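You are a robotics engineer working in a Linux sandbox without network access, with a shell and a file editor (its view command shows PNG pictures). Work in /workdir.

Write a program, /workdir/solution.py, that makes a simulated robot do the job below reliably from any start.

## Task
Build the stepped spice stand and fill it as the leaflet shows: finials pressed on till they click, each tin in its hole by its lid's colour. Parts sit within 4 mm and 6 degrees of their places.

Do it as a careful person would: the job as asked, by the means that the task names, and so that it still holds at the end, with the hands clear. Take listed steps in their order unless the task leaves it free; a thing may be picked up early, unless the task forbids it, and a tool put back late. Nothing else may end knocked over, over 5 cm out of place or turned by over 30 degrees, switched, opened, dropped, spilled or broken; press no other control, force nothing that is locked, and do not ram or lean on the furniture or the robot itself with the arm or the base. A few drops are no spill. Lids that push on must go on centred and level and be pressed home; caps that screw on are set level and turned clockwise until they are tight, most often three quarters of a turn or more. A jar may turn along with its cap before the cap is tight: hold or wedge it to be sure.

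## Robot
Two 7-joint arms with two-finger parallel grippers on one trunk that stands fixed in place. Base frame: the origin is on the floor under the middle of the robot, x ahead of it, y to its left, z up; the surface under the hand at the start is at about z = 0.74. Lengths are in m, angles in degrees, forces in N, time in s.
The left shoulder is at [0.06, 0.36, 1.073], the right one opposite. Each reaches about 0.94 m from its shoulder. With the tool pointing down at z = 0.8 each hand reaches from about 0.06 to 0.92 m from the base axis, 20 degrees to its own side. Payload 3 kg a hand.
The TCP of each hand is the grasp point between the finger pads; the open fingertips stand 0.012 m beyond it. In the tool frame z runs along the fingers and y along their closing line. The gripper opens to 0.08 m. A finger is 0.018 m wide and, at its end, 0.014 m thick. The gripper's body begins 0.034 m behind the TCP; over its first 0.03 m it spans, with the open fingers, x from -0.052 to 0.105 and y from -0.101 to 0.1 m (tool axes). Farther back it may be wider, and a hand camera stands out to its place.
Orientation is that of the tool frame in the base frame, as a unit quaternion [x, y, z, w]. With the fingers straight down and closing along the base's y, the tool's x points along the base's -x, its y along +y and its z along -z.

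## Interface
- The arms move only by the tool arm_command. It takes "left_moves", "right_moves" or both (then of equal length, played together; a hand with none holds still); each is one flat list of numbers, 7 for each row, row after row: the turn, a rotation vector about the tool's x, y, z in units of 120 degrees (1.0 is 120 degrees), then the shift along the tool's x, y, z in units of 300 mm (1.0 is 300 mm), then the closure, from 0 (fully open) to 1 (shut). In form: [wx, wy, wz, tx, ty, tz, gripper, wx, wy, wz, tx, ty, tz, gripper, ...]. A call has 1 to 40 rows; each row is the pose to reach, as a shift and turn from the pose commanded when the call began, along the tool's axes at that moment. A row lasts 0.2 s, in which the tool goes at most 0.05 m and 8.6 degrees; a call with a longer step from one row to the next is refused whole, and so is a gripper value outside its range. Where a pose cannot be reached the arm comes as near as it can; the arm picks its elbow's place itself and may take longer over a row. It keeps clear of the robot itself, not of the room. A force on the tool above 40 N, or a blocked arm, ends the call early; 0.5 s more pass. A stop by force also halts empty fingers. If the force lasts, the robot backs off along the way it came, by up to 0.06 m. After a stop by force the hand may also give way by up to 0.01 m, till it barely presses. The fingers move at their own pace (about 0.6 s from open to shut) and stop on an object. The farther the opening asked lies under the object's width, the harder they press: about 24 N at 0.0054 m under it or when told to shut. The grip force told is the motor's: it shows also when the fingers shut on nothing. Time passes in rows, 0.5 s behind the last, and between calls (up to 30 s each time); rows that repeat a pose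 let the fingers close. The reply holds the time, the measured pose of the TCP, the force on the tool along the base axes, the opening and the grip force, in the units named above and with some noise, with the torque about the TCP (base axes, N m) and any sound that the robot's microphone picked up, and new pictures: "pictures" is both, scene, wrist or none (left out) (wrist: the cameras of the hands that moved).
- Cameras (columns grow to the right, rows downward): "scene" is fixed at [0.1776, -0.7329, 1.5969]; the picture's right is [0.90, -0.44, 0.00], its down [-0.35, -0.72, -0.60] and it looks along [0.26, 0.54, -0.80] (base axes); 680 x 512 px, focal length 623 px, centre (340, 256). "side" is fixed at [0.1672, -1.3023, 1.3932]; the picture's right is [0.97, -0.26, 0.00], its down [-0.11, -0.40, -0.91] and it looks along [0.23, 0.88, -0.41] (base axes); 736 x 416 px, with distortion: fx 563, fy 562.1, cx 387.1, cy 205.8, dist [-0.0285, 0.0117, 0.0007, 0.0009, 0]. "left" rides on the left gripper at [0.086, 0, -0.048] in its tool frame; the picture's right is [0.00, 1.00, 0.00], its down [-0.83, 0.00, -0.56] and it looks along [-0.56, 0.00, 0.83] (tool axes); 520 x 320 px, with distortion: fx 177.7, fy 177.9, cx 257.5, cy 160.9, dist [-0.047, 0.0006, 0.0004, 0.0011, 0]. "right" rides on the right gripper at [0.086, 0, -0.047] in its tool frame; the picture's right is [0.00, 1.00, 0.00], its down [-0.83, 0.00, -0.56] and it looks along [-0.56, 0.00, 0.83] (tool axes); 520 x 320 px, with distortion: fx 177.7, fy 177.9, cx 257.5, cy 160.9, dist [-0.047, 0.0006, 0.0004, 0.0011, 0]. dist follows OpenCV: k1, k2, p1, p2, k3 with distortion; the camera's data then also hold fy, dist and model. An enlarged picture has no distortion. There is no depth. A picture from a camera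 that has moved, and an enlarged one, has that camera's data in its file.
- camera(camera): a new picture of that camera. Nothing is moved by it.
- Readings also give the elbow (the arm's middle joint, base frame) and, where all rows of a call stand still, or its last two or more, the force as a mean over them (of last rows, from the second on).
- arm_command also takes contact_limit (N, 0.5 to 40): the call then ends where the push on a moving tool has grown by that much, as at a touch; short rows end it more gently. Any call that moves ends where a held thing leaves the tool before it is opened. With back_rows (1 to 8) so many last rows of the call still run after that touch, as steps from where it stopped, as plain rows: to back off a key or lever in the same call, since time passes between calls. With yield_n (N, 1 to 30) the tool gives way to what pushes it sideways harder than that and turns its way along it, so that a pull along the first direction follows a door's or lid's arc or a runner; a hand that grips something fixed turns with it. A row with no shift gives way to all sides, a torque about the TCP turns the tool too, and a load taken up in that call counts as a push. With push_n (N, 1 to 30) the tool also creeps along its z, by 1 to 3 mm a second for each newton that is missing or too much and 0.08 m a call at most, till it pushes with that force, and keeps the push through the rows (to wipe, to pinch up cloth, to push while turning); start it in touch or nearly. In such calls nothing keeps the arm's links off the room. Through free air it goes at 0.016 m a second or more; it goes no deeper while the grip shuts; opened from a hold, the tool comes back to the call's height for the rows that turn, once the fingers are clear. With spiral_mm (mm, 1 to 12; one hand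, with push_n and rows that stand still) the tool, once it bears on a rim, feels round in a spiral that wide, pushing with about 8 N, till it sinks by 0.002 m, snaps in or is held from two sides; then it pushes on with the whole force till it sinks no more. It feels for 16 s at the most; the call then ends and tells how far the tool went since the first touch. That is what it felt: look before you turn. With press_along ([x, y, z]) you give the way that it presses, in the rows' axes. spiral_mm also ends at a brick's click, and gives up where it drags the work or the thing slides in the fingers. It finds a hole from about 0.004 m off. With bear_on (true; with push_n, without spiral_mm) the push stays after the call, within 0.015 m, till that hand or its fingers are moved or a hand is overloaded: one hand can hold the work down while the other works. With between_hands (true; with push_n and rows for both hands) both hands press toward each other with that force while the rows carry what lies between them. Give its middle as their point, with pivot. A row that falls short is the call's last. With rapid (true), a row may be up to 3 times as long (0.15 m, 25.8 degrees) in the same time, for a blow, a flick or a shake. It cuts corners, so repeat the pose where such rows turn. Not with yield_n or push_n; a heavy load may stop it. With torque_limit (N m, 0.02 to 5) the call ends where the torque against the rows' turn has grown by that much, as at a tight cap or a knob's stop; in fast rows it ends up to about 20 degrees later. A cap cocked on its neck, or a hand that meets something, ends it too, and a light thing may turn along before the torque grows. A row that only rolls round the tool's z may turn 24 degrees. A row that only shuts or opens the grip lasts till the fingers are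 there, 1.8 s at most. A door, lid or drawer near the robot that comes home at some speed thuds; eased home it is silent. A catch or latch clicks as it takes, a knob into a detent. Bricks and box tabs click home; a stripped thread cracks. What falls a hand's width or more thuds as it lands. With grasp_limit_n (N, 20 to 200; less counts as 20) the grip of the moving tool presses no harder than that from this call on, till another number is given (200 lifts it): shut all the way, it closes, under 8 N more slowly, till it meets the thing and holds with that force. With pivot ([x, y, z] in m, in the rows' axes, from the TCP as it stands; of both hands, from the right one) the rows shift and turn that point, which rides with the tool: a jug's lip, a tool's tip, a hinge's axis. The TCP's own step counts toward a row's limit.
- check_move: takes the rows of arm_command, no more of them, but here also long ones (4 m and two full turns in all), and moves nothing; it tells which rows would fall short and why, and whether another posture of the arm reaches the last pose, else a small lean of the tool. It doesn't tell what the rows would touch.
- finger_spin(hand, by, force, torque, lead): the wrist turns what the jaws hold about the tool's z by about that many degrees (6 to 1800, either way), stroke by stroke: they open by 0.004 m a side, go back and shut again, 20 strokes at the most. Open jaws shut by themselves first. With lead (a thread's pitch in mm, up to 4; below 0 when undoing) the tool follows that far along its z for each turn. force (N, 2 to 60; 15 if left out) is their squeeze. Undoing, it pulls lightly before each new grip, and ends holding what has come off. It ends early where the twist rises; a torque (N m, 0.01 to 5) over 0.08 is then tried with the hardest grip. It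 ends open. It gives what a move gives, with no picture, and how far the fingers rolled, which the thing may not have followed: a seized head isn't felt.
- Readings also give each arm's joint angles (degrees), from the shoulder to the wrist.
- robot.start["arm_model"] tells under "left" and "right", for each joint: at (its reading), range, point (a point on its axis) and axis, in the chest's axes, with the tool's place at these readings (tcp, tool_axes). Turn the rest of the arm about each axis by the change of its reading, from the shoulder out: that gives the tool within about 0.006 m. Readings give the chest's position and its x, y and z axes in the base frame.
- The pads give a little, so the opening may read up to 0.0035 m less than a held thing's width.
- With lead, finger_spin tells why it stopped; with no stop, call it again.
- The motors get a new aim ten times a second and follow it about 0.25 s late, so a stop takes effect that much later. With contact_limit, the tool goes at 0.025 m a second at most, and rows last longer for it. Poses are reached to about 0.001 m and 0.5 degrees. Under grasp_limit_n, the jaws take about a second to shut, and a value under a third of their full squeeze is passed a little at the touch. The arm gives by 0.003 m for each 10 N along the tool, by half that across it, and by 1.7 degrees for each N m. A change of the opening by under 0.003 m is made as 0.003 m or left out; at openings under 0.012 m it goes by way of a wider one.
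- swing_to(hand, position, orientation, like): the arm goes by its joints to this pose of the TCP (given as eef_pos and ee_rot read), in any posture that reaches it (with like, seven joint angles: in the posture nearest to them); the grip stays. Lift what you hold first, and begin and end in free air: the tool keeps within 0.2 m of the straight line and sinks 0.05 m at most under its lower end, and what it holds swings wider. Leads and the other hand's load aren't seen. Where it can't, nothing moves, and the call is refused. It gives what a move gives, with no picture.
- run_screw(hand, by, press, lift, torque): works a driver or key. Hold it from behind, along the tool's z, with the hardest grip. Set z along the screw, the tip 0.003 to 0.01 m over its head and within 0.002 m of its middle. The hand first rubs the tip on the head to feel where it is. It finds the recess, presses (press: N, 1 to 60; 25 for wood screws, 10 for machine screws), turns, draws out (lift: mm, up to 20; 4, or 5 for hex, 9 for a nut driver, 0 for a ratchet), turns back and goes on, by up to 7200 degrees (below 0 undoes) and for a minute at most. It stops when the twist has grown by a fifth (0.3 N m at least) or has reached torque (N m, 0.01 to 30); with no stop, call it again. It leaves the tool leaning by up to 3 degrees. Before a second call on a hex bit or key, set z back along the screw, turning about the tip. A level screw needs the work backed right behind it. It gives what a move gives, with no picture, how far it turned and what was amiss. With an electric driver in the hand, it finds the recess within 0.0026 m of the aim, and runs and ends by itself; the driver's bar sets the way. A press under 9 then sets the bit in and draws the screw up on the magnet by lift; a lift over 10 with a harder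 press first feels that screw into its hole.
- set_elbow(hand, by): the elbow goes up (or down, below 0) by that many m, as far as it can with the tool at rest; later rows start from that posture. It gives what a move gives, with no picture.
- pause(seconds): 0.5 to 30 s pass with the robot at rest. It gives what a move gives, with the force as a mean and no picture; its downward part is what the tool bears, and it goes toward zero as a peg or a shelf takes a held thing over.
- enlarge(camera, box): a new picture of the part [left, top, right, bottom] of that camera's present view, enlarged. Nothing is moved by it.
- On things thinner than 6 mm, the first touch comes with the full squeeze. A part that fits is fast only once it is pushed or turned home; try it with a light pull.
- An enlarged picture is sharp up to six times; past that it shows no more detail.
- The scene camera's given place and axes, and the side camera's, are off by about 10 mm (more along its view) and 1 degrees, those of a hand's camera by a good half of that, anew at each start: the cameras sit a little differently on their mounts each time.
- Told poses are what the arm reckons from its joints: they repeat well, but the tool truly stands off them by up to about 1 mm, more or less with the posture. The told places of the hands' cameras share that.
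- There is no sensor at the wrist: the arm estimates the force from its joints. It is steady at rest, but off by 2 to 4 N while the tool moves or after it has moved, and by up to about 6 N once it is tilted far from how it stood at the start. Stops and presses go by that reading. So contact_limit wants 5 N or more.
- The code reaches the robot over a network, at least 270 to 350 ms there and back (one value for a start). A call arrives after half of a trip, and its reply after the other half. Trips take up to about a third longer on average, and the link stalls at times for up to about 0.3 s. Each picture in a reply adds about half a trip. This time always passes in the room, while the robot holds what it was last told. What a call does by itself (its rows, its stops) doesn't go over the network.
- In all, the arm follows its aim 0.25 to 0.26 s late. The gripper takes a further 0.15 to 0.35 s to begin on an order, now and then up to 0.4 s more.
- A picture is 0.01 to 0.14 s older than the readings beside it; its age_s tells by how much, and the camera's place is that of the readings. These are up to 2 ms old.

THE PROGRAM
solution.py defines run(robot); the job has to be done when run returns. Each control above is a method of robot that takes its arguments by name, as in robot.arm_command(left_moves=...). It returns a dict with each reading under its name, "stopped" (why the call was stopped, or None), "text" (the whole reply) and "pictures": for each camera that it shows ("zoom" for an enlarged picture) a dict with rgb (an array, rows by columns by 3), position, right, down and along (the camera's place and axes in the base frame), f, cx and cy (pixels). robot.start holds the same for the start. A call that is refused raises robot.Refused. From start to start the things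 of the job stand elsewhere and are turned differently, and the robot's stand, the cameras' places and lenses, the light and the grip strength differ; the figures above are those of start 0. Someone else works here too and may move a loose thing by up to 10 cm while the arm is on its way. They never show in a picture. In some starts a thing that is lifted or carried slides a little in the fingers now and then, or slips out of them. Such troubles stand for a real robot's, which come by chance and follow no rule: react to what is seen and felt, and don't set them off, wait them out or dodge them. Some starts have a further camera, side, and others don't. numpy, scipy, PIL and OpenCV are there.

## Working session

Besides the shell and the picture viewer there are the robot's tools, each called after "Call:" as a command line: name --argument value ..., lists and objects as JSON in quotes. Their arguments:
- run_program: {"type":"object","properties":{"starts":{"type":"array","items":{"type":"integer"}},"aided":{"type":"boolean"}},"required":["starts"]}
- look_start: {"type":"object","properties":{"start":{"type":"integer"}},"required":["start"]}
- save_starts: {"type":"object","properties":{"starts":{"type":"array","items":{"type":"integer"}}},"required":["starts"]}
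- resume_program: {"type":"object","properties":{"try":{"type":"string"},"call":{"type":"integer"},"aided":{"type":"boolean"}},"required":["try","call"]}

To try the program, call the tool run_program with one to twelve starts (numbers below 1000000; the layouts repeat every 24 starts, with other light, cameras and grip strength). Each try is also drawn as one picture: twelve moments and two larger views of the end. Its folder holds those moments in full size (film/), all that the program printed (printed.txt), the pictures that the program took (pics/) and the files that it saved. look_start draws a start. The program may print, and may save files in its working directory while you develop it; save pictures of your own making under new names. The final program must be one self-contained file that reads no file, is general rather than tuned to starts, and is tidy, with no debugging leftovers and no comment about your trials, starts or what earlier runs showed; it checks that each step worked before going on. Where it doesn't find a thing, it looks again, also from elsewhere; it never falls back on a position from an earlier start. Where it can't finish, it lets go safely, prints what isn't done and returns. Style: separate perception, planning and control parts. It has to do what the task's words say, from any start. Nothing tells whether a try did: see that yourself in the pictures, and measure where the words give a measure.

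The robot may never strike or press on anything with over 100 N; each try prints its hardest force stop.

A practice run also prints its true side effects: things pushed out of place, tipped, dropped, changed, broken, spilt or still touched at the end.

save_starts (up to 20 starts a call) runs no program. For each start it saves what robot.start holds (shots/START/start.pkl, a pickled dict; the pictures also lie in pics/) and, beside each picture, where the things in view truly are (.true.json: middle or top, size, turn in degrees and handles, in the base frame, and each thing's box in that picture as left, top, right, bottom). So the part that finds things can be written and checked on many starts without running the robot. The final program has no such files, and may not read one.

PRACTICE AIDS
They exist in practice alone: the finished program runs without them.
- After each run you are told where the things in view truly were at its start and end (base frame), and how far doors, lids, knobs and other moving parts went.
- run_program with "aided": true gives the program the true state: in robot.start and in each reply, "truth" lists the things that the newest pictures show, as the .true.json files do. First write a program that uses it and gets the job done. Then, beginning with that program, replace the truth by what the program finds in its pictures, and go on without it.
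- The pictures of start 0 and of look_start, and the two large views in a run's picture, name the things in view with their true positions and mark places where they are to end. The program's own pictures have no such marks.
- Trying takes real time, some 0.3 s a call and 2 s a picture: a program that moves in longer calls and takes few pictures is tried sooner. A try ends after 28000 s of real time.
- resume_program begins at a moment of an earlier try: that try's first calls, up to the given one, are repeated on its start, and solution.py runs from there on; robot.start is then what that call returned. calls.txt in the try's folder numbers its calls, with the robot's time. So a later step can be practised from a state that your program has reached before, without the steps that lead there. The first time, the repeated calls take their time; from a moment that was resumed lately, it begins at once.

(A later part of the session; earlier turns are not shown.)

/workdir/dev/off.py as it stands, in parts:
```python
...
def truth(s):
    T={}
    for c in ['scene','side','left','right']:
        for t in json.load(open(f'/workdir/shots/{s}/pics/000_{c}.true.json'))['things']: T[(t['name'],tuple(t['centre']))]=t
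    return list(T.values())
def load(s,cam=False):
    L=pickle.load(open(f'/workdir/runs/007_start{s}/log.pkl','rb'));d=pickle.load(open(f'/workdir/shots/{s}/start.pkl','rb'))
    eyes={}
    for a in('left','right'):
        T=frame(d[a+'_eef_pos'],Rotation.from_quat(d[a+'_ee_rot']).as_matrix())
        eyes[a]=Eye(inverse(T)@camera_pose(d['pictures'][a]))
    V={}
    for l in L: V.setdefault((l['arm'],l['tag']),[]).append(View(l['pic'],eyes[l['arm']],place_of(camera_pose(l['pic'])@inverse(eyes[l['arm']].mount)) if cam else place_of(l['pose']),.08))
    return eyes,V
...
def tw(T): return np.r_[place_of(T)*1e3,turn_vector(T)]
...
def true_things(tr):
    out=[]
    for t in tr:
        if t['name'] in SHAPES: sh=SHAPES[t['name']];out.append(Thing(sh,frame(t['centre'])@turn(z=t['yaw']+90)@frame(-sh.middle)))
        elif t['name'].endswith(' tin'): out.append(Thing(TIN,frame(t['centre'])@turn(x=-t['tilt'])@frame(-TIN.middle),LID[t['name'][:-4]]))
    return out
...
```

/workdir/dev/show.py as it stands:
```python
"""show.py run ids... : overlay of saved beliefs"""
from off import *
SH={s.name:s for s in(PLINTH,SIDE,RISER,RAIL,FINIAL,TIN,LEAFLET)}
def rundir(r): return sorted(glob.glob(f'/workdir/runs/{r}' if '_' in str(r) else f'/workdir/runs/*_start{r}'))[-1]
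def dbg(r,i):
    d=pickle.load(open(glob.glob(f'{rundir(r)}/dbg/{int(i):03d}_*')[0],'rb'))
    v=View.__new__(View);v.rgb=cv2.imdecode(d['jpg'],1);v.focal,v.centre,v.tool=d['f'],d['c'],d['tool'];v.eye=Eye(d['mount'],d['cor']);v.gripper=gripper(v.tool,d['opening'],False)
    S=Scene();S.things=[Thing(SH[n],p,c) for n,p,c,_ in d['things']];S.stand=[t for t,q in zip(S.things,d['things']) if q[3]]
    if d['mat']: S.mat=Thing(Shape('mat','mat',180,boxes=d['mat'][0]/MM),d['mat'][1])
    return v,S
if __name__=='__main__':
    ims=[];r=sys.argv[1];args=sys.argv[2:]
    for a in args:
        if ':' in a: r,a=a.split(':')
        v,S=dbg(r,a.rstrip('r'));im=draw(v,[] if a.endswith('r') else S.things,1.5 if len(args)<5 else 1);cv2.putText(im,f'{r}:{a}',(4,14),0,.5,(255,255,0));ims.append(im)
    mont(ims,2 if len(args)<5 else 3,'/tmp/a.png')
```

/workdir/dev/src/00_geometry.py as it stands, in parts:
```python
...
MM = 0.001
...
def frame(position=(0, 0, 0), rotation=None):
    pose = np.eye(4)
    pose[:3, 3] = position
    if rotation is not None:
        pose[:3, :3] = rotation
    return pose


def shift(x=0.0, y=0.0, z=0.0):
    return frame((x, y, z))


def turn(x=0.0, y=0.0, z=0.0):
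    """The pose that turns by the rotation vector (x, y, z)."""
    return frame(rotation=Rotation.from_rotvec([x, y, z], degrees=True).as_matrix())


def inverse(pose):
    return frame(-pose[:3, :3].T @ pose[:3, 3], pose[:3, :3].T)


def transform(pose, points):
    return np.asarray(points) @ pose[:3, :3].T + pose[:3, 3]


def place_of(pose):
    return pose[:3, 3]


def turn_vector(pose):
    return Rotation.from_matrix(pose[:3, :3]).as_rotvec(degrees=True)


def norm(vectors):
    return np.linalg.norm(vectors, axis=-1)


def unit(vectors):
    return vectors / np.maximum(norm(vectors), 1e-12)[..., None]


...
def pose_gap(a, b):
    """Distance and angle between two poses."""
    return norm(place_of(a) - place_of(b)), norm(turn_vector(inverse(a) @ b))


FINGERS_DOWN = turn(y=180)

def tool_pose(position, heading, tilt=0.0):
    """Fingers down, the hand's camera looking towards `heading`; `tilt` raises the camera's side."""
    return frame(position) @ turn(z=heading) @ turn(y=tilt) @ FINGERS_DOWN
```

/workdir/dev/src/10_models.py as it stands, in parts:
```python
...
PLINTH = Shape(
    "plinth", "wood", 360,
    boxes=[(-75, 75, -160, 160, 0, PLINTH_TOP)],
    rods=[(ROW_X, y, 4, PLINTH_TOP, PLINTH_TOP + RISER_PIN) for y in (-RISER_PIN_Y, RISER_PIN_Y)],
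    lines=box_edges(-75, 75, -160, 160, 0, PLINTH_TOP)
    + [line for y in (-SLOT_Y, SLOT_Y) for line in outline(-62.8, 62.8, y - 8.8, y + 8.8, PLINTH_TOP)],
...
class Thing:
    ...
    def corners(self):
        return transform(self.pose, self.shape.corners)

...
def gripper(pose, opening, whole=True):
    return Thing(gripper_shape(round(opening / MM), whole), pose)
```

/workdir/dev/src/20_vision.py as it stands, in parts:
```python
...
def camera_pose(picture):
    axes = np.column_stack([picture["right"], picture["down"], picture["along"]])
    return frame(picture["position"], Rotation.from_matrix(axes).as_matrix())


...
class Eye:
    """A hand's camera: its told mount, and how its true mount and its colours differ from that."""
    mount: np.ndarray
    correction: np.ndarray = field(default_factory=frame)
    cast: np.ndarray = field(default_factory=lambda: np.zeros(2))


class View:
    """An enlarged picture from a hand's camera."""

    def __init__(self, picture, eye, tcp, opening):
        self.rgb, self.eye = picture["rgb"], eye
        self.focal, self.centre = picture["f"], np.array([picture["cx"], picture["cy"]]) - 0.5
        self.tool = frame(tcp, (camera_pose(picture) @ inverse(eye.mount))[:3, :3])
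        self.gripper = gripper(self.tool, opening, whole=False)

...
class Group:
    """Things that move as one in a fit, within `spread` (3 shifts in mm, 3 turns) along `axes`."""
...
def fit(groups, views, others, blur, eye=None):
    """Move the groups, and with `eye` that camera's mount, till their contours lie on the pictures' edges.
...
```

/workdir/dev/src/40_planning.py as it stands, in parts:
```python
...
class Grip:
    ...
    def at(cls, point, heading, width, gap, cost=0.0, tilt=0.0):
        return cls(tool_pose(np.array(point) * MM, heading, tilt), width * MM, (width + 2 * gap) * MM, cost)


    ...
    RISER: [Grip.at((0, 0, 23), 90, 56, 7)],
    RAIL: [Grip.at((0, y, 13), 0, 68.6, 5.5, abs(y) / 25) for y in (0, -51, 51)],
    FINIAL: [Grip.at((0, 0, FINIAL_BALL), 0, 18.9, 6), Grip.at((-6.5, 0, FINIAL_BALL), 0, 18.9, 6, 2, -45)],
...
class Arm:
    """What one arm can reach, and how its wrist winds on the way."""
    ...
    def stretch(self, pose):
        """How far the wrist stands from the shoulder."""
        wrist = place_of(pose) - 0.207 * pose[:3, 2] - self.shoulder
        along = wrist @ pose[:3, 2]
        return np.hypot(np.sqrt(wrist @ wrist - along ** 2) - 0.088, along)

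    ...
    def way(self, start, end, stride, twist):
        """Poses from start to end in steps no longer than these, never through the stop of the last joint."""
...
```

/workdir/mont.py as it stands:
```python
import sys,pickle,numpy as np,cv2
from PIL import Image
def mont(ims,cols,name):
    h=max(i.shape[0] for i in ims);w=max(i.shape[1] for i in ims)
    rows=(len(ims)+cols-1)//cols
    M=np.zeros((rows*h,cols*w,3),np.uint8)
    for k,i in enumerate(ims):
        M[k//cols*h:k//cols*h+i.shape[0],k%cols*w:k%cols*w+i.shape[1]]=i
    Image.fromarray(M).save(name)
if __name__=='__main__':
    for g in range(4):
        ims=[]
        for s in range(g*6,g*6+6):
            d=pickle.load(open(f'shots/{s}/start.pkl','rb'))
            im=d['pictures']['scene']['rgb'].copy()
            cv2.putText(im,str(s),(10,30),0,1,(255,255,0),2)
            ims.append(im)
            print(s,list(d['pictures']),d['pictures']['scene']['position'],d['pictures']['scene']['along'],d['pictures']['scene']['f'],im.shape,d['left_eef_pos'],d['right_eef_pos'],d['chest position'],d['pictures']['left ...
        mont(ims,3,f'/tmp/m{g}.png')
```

```bash
cd /workdir && cut -c1-220 runs/010*/printed.txt | head -14; ls runs
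```

```text
settle [-0.3 -0.1 -0.1  0.   0.   0. ]
settle [-0.3 -0.1 -0.1  0.   0.   0. ]
3 1 {} mean [-0.27 -0.44  0.11  0.    0.    0.  ] std [0.15 0.12 0.28 0.   0.   0.  ] x [-0.5 -0.2 -0.1 -0.2 -0.3 -0.1 -0.5 -0.3]
3 4 {} mean [-0.15  0.06  0.09  0.    0.    0.  ] std [0.05 0.29 0.26 0.   0.   0.  ] x [-0.2 -0.2 -0.2 -0.1 -0.1 -0.1 -0.2 -0.1]
1 1 {} mean [-0.1 -0.1  0.1  0.   0.   0. ] std [0.  0.  0.5 0.  0.  0. ] x [-0.1 -0.1 -0.1 -0.1 -0.1 -0.1 -0.1 -0.1]
0.6 1 {} mean [-0.1 -0.1  0.3  0.   0.   0. ] std [0.  0.  0.3 0.  0.  0. ] x [-0.1 -0.1 -0.1 -0.1 -0.1 -0.1 -0.1 -0.1]
0.3 1 {} mean [-0.1  -0.1   0.45  0.    0.    0.  ] std [0.   0.   0.15 0.   0.   0.  ] x [-0.1 -0.1 -0.1 -0.1 -0.1 -0.1 -0.1 -0.1]
0.1 1 {} mean [-0.1  -0.1   0.55  0.    0.    0.  ] std [0.   0.   0.05 0.   0.   0.  ] x [-0.1 -0.1 -0.1 -0.1 -0.1 -0.1 -0.1 -0.1]
0 1 {} mean [-0.1 -0.1  0.6  0.   0.   0. ] std [0. 0. 0. 0. 0. 0.] x [-0.1 -0.1 -0.1 -0.1 -0.1 -0.1 -0.1 -0.1]
3 0 {'contact_limit': 8} mean [-0.01  0.03  0.04  0.    0.    0.  ] std [0.2  0.12 0.43 0.   0.   0.  ] x [-0.4  0.2 -0.1  0.2 -0.1  0.2 -0.1  0. ]
3 0 {'yield_n': 20} mean [-0.24  0.18  0.15  0.    0.    0.  ] std [0.26 0.16 0.27 0.   0.   0.  ] x [-0.3  0.2 -0.6  0.  -0.6 -0.1 -0.2 -0.3]
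CHECK ['stopped', 'text', 'every row is in reach', 'pictures'] every row is in reach
(0.5, 0.33, 0.93) 90 45 wind 139 (np.float64(0.00040000000000001146), np.float64(0.2790929889307085)) [-1.0, 2.6, -9.6, 141.5, 53.7, 60.6, 41.3] [0.1551, 0.375, 1.385] None
CHECK ['stopped', 'text', 'every row is in reach', 'pictures'] every row is in reach
003_start1
004_start1
005_start14
006_start14
007_start0
007_start10
007_start11
007_start14
007_start15
007_start17
007_start19
007_start2
007_start23
007_start4
007_start5
007_start9
008_start5
009_start0
010_start5
```

```bash
cd /workdir/dev && python3 -c "
from off import *
L=pickle.load(open('/workdir/runs/007_start0/log.pkl','rb'));d=pickle.load(open('/workdir/shots/0/start.pkl','rb'))
print({k:(v.shape if hasattr(v,'shape') and v.size>9 else v) for k,v in L[3]['pic'].items()})
print({k:(v.shape if hasattr(v,'shape') and v.size>9 else v) for k,v in d['pictures']['left'].items()})
eyes,V=load(0)
for l in L[:40:2]:
    T=camera_pose(l['pic'])@inverse(eyes[l['arm']].mount);print(l['tag'],l['pic']['rgb'].shape,tw(inverse(l['pose'])@T))
"; sed -n 20,30p ../runs/009_start0/calls.txt | cut -c1-200; python3 show.py 0 21 22 29 32
```

```text
{'position': array([ 0.456, -0.199,  1.022]), 'right': array([-0.94 , -0.34 , -0.004]), 'down': array([-0.283,  0.776,  0.563]), 'along': array([-0.189,  0.531, -0.826]), 'f': 247.4, 'cx': 242.8, 'cy': 238.4, 'age_s': 0.03, 'rgb': (321, 520, 3)}
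{'position': array([0.514, 0.313, 1.098]), 'right': array([ 0.001,  1.   , -0.   ]), 'down': array([ 0.826, -0.001,  0.563]), 'along': array([ 0.563, -0.   , -0.826]), 'f': 177.7, 'cx': 257.5, 'cy': 160.9, 'fy': 177.9, 'dist': array([-0.047,  0.001,  0.   ,  0.001,  0.   ]), 'model': 'radial', 'age_s': 0.049, 'rgb': (320, 520, 3)}
over (321, 520, 3) [-0.521  0.182  0.569 -0.009  0.11  -0.069]
cal (321, 520, 3) [-0.552  0.339  0.114  0.041  0.063  0.056]
cal (321, 520, 3) [-1.155 -0.479 -0.082  0.042  0.183  0.122]
zone (321, 520, 3) [ 0.156  0.463  0.013  0.052  0.105 -0.043]
zone (321, 520, 3) [ 0.221  0.565  0.143  0.152  0.107 -0.019]
leaf (321, 520, 3) [-0.236 -0.452  0.336 -0.065  0.072  0.026]
cal (321, 520, 3) [ 0.093  0.423  0.13  -0.02  -0.005 -0.111]
cal (321, 520, 3) [-0.6   -0.228  0.356 -0.021  0.119 -0.033]
zone (321, 520, 3) [-0.479 -0.059  0.052 -0.051  0.006  0.053]
zone (321, 520, 3) [-0.152  0.356  0.066 -0.171  0.019 -0.073]
20 32.4 s enlarge
21 34.2 s arm_command
22 34.5 s enlarge
23 38.8 s arm_command
24 42.9 s arm_command
25 43.2 s enlarge
26 46.4 s arm_command
27 46.7 s enlarge
28 49.7 s arm_command
29 50.0 s enlarge
30 52.9 s arm_command
```

View /tmp/a.png

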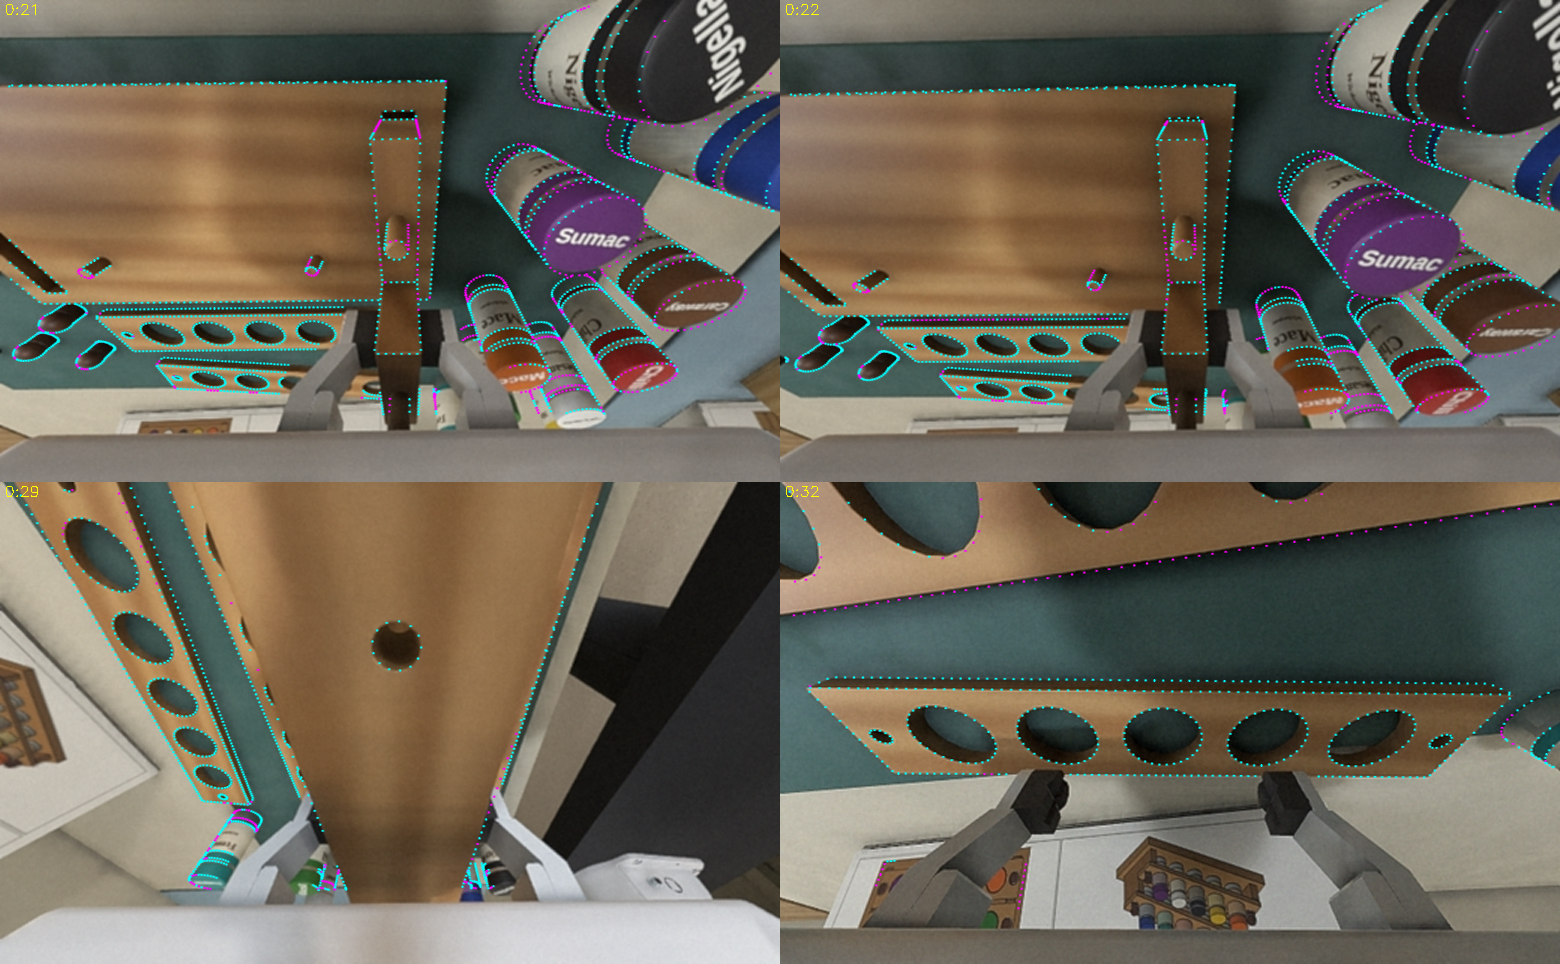

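```bash
cd /workdir/dev && python3 -c "
import pickle
L=pickle.load(open('/workdir/runs/007_start0/log.pkl','rb'))
for l in L[3:6]: print(list(l['pic']['position']),list(l['pic']['right']),list(l['pose'][:3,3]))
"; cat e3.py | head -40; ls ../runs/009_start0/pics | head -5; cat ../runs/009_start0/pics/$(ls ../runs/009_start0/pics | grep json | sed -n 8p) | head -30
```

```text
[np.float64(0.4556), np.float64(-0.1988), np.float64(1.0217)] [np.float64(-0.9403), np.float64(-0.3401), np.float64(-0.0039)] [np.float64(0.427), np.float64(-0.1186), np.float64(0.9746)]
[np.float64(0.4432), np.float64(-0.0717), np.float64(1.0223)] [np.float64(-0.1742), np.float64(-0.9847), np.float64(-0.0028)] [np.float64(0.3834), np.float64(-0.0612), np.float64(0.9459)]
[np.float64(0.4271), np.float64(-0.1856), np.float64(1.1213)] [np.float64(0.0002), np.float64(1.0), np.float64(0.0033)] [np.float64(0.4947), np.float64(-0.186), np.float64(1.0495)]
import pickle
class H:
    def __init__(s,robot,name):
        s.robot=robot;s.name=name;s.read(robot.start);s.aim=s.pose
        s.sh=np.array([.06,.36 if name=='left' else -.36,1.073]);s.mid=-45 if name=='left' else 45
        p=robot.start['pictures'][name];s.lens=p
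        s.mount=inverse(s.pose)@frame(p['position'],np.c_[p['right'],p['down'],p['along']])
    def read(s,d): s.pose=frame(d[s.name+'_eef_pos'],Rotation.from_quat(d[s.name+'_ee_rot']).as_matrix())
    def par(s,T):
        A=T@FINGERS_DOWN;az=bearing(place_of(T)-s.sh)+s.mid
        return np.r_[place_of(T),turn_vector(swing(UP,A[:3,2]))[:2],az+wrap(heading_of(A)-az)]
    def go(s,T):
        a,b=s.par(s.aim),s.par(T);n=int(max(norm((b-a)[:3])/.04,norm((b-a)[3:])/7.5))+1
        P=[frame(q[:3])@turn(q[3],q[4])@turn(z=q[5])@FINGERS_DOWN for q in [a+(b-a)*min(1,k/n) for k in range(1,n+2)]]
        for i in range(0,len(P),20):
            rows=[]
            for Q in P[i:i+20]:
                D=inverse(s.aim)@Q;rows+=[*turn_vector(D)/120,*place_of(D)/.3,0]
            d=s.robot.arm_command(**{s.name+'_moves':[float(x) for x in rows]});s.read(d);s.aim=Q
        g=pose_gap(s.pose,T)
        if g[0]>.003 or d['stopped']: print('short',s.name,g,d['stopped']);s.aim=s.pose
    def reach(s,T):
        v=place_of(T)-.207*T[:3,2]-s.sh;h=v@T[:3,2];return np.hypot(np.sqrt(v@v-h*h)-.088,h)
    def cam(s,c,heading,tilt):
        T=tool_pose((0,0,0),heading,tilt);T[:3,3]=np.array(c)-place_of(T@s.mount)
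        while s.reach(T)>.68: T[:2,3]+=.01*unit((s.sh-place_of(T))[:2])
        s.go(T)
    def look(s,tag,pts):
        X=transform(inverse(s.pose@s.mount),pts);x=X[:,:2]/np.maximum(X[:,2:],.01);r=np.minimum(norm(x),2.2)[:,None]
        uv=unit(x)*r*(1+s.lens['dist'][0]*r**2+s.lens['dist'][1]*r**4)*s.lens['f']+[s.lens['cx'],s.lens['cy']]
        lo=np.clip(uv.min(0),0,[500,300]);hi=np.clip(uv.max(0),lo+10,[520,320])
        d=s.robot.enlarge(camera=s.name,box=[int(v) for v in(*lo,*hi)])
        LOG.append(dict(tag=tag,arm=s.name,pic=d['pictures']['zoom'],pose=s.pose,w=.08))
LOG=[]
def patch(c,a,b,z=0): return np.array(c)+np.array([[i*a,j*b,k] for i in(-1,0,1) for j in(-1,0,1) for k in(0,z)])
def run(robot):
    L=H(robot,'left');R=H(robot,'right')
    P=np.array([t for t in robot.start['truth'] if t['name']=='rack plinth'][0]['centre']);P[2]=.752
    L.go(tool_pose((.42,.5,1.12),0))
    R.cam((.42,-.12,1.22),0,18);R.look('over',patch((.52,-.1,.75),.28,.42))
000_left.json
000_left.png
000_right.json
000_right.png
000_scene.json
{"position": [0.458, -0.2132, 1.0356], "right": [-0.9402, -0.3407, -0.0038], "down": [-0.2842, 0.7779, 0.5605], "along": [-0.1881, 0.5281, -0.8281], "f": 251.7, "cx": 246.6, "cy": 241.5, "age_s": 0.029}
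```

```bash
cd /workdir/dev && cat t1.py; cat > t11.py <<'E'
from off import *
for s in (0,2,5,9,14,23):
  for cam in (False,True):
    eyes,V=load(s,cam);out=[]
    for a in('right','left'):
        P=[t for t in true_things(truth(s)) if t.shape is PLINTH][0];T=P.pose
        views=V[a,'cal']+V[a,'zone']
        fit([Group([P],(15,15,.3,.05,.05,3))],views,[],12*MM,eyes[a])
        fit([Group([P],(15,15,.3,.05,.05,3))],views,[],1*MM,eyes[a])
        res=[]
        for v in V[a,'cal']:
            Q=Thing(PLINTH,P.pose);fit([Group([Q],(3,3,3,.01,.01,1))],[v],[],1.5*MM);res.append(tw(inverse(P.pose)@Q.pose)[:3])
        out+=[a,np.std(res,0),tw(inverse(T)@P.pose)[:2]]
    print(s,cam,*out)
E
python3 t11.py
```

```text
from off import *
S={};out=[]
for s in STARTS:
    eyes,V=load(s);tr=truth(s)
    for a in('right','left'):
        al=true_things(tr);th=[t for t in al if t.shape in(PLINTH,RAIL)]
        for t in th: t.pose[2,3]=.7518
        p0=[t.pose.copy() for t in th]
        vs=V[a,'cal']+V[a,'zone']+V.get((a,'over'),[])
        fit([Group([t],(15,15,.3,.01,.01,3)) for t in th],vs,[],.012,eyes[a])
        e=tw(inverse(p0[0])@th[0].pose);d=[]
        for v in vs:
            t2=[Thing(t.shape,t.pose) for t in th]
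            if edge_support(t2,[v],t2)[1]<60: continue
            fit([Group(t2,(5,5,.1,.01,.01,.01))],[v],[],.001);d.append(place_of(t2[0].pose)-place_of(th[0].pose))
        out.append([*e[[0,1,2,5]],*np.std(d,axis=0)[:2]*1e3,edge_support(th,vs,th)[0]])
    S[s]={a:eyes[a].correction for a in eyes}
print('mean',np.mean(out,0),'std',np.std(out,0),'max',np.abs(out).max(0))
pickle.dump(S,open('/tmp/cal.pkl','wb'))
L,R=np.array([.06,.36]),np.array([.06,-.36])
for s in range(24):
    th=true_things(truth(s));P=[t for t in th if t.shape is PLINTH][0]
    H=transform(P.pose,[(x*MM,y*MM,0) for x in(31,-31) for y in HOLE_YS])[:,:2]
    f=lambda sh,S:[round(norm(t.middle[:2]-S),2).item() for t in th if t.shape is sh]
    print(s,place_of(P.pose)[:2],'holesL',norm(H-L).max().round(2),(norm(H-L)>.76).sum(),'tinsL',max(f(TIN,L)),min(f(TIN,L)),'railR',f(RAIL,R),'riserR',f(RISER,R),'sideR',f(SIDE,R),'slotR',norm(transform(P.pose,(.03,.137,0))[:2]-R).round(2),len(th))
0 False right [0.05  0.065 0.043] [ 0.217 -0.343] left [0.072 0.038 0.141] [ 0.577 -0.399]
0 True right [0.061 0.124 0.118] [-0.346  0.014] left [0.069 0.087 0.076] [ 0.605 -0.114]
2 False right [0.134 0.028 0.104] [-0.219 -0.444] left [0.151 0.148 0.22 ] [0.307 0.419]
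2 True right [0.062 0.036 0.098] [-0.799  0.42 ] left [0.127 0.125 0.16 ] [0.368 0.675]
5 False right [0.149 0.117 0.139] [-0.286  0.626] left [0.281 0.101 0.186] [-0.144  1.908]
5 True right [0.067 0.15  0.18 ] [0.353 0.655] left [0.219 0.068 0.166] [0.235 1.977]
9 False right [0.247 0.075 0.19 ] [ 0.145 -0.686] left [0.116 0.138 0.17 ] [ 0.281 -0.925]
9 True right [0.242 0.045 0.099] [0.774 0.33 ] left [0.119 0.017 0.131] [ 0.624 -0.614]
14 False right [0.027 0.052 0.173] [-0.527 -0.741] left [0.139 0.095 0.148] [-0.792 -0.403]
14 True right [0.119 0.064 0.206] [-0.792 -1.617] left [0.013 0.082 0.142] [-0.705 -0.767]
23 False right [0.103 0.289 0.194] [-0.164  0.479] left [0.26  0.151 0.176] [-0.225  0.386]
23 True right [0.114 0.198 0.188] [0.501 0.887] left [0.166 0.079 0.14 ] [0.076 0.47 ]
```

```bash
cd /workdir/dev && cp -r src src_v1 && cat > src/50_control.py <<'E'


# ======================================================================================
# Control: one hand and its camera
# ======================================================================================

class Trouble(Exception):
    """A step did not work; `place` is where to look for what went wrong."""

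    def __init__(self, text, place=None):
        super().__init__(text)
        self.place = place


@dataclass
class Load:
    """A held thing, its pose in the tool frame and its width between the pads."""
    thing: Thing
    pose: np.ndarray
    width: float


class Hand:
    """One arm with its gripper. `pose` is where the tool stands, `aim` where it was last told to."""

    FULL_OPENING, ROWS = 0.08, 20

    def __init__(self, robot, name):
        self.robot, self.name, self.arm = robot, name, Arm(name, robot.start["chest position"])
        self.load, self.closure, self.landings = None, 0.0, 1
        self.read(robot.start)
        self.aim, self.lens = self.pose, robot.start["pictures"][name]
        self.eye = Eye(inverse(self.pose) @ camera_pose(self.lens))

    def read(self, reply):
        self.pose = frame(reply[f"{self.name}_eef_pos"], Rotation.from_quat(reply[f"{self.name}_ee_rot"]).as_matrix())
        self.opening = reply[f"{self.name}_gripper_width"]
        if self.load:
            self.load.thing.pose = self.pose @ self.load.pose

    def follow(self, poses, **options):
        """Pass through the poses, a row each. Returns the last reply; it tells if the way was cut short."""
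        for first in range(0, len(poses), self.ROWS):
            part = poses[first:first + self.ROWS]
            steps = [inverse(self.aim) @ pose for pose in part]
            rows = [float(n) for step in steps for n in (*turn_vector(step) / 120, *place_of(step) / 0.3, self.closure)]
            reply = self.robot.arm_command(**{f"{self.name}_moves": rows}, **options)
            self.read(reply)
            self.aim = part[-1]
            distance, angle = pose_gap(self.pose, self.aim)
            if reply["stopped"] or "push_n" in options or distance > 8 * MM or angle > 4:
                self.aim, self.landings = self.pose, 0
                break
        if self.load and self.opening < self.load.width - 6 * MM:
            raise Trouble(f"the {self.load.thing.name} slipped out of the fingers", self.load.thing.middle)
        return reply

    def travel(self, corners, stride=45 * MM):
        """Move through free air, along straight lines between the corners.

        Each landing scatters a little round the aim, so the aim is known best as the mean of the last few.
        """
        poses = [self.aim]
        for corner in corners:
            poses += self.arm.way(poses[-1], corner, min(stride, 35 * MM) if self.load else stride, 8)
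        reply = self.follow(poses[1:] + poses[-1:])
        distance, angle = pose_gap(self.pose, corners[-1])
        if reply["stopped"] or distance > 8 * MM or angle > 4:
            raise Trouble(f"the {self.name} hand didn't get through: {reply['stopped'] or 'out of reach'}", place_of(self.pose))
        self.landings = min(self.landings + 1, 6)
        self.aim = between(self.aim, self.pose, 1 / self.landings)

    def creep(self, corners, stride, limit):
        """Move slowly along straight lines between the corners, and stop at a push of `limit`."""
        poses = [self.aim]
        for corner in corners:
            poses += self.arm.way(poses[-1], corner, stride, 2)
        return self.follow(poses[1:], contact_limit=limit)

    def feel_in(self, push):
        """Feel round for the hole that the held part has just missed, and push it in."""
        return self.follow([self.aim] * 3, push_n=push, spiral_mm=2.5)

    def set_opening(self, width):
        self.closure = float(np.clip(1 - width / self.FULL_OPENING, 0, 1))
        self.follow([self.aim] * 2)

    def look(self, points):
        """An enlarged picture of the part of the camera's view in which the points lie."""
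        local = transform(inverse(self.pose @ self.eye.mount @ self.eye.correction), points)
        slopes = local[:, :2] / np.maximum(local[:, 2:], 0.01)
        r = np.minimum(norm(slopes), 2.2)[:, None]
        k1, k2 = self.lens["dist"][:2]
        pixels = unit(slopes) * r * (1 + k1 * r ** 2 + k2 * r ** 4) * self.lens["f"] + (self.lens["cx"], self.lens["cy"])
        size = np.array(self.lens["rgb"].shape[1::-1])
        low = np.clip(pixels.min(axis=0), 0, size - 20)
        high = np.clip(pixels.max(axis=0), low + 20, size)
        picture = self.robot.enlarge(camera=self.name, box=[int(n) for n in (*low, *high)])["pictures"]["zoom"]
        view = View(picture, self.eye, self.opening)
        if self.load:
            self.load.thing.pose = view.tool @ self.load.pose
        return view

    def stance_to_see(self, camera, heading, tilt):
        """The tool pose that puts the camera at a point, or as near to it as the arm reaches."""
        pose = tool_pose((0, 0, 0), heading, tilt)
        pose = frame(camera - place_of(pose @ self.eye.mount)) @ pose
        while self.arm.stretch(pose) > 0.68:
            pose = shift(*0.01 * unit(self.arm.shoulder - place_of(pose))[:2]) @ pose
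        return pose
E
python3 - <<'E'
import re
def sub(f,a,b,n=1):
    s=open(f).read();assert a in s,(f,a);open(f,'w').write(s.replace(a,b,n))
sub('src/00_geometry.py','''FINGERS_DOWN = turn''','''def between(a, b, share):
    step = inverse(a) @ b
    return a @ frame(share * place_of(step)) @ turn(*share * turn_vector(step))


FINGERS_DOWN = turn''')
sub('src/20_vision.py','''def __init__(self, picture, eye, tcp, opening):''','''def __init__(self, picture, eye, opening):''')
sub('src/20_vision.py','''frame(tcp, (camera_pose(picture) @ inverse(eye.mount))[:3, :3])''','''camera_pose(picture) @ inverse(eye.mount)''')
sub('src/20_vision.py','''and how its true mount and its colours differ from that''','''and how its true mount differs from that''')
sub('src/20_vision.py','''    cast: np.ndarray = field(default_factory=lambda: np.zeros(2))
''','')
sub('off.py',"place_of(camera_pose(l['pic'])@inverse(eyes[l['arm']].mount)) if cam else place_of(l['pose']),","")
sub('src/40_planning.py','''Grip.at((0, y, 13), 0, 68.6, 5.5,''','''Grip.at((0, y, 14.2), 0, 64, 5,''')
E
grep -n "levelled\|import" src/*.py
```

```text
src/00_geometry.py:6:from dataclasses import dataclass, field
src/00_geometry.py:7:from functools import cache, cached_property
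src/00_geometry.py:8:from itertools import product
src/00_geometry.py:10:import cv2
src/00_geometry.py:11:import numpy as np
src/00_geometry.py:12:from scipy.optimize import linear_sum_assignment
src/00_geometry.py:13:from scipy.spatial.transform import Rotation
src/00_geometry.py:90:def levelled(pose):
```

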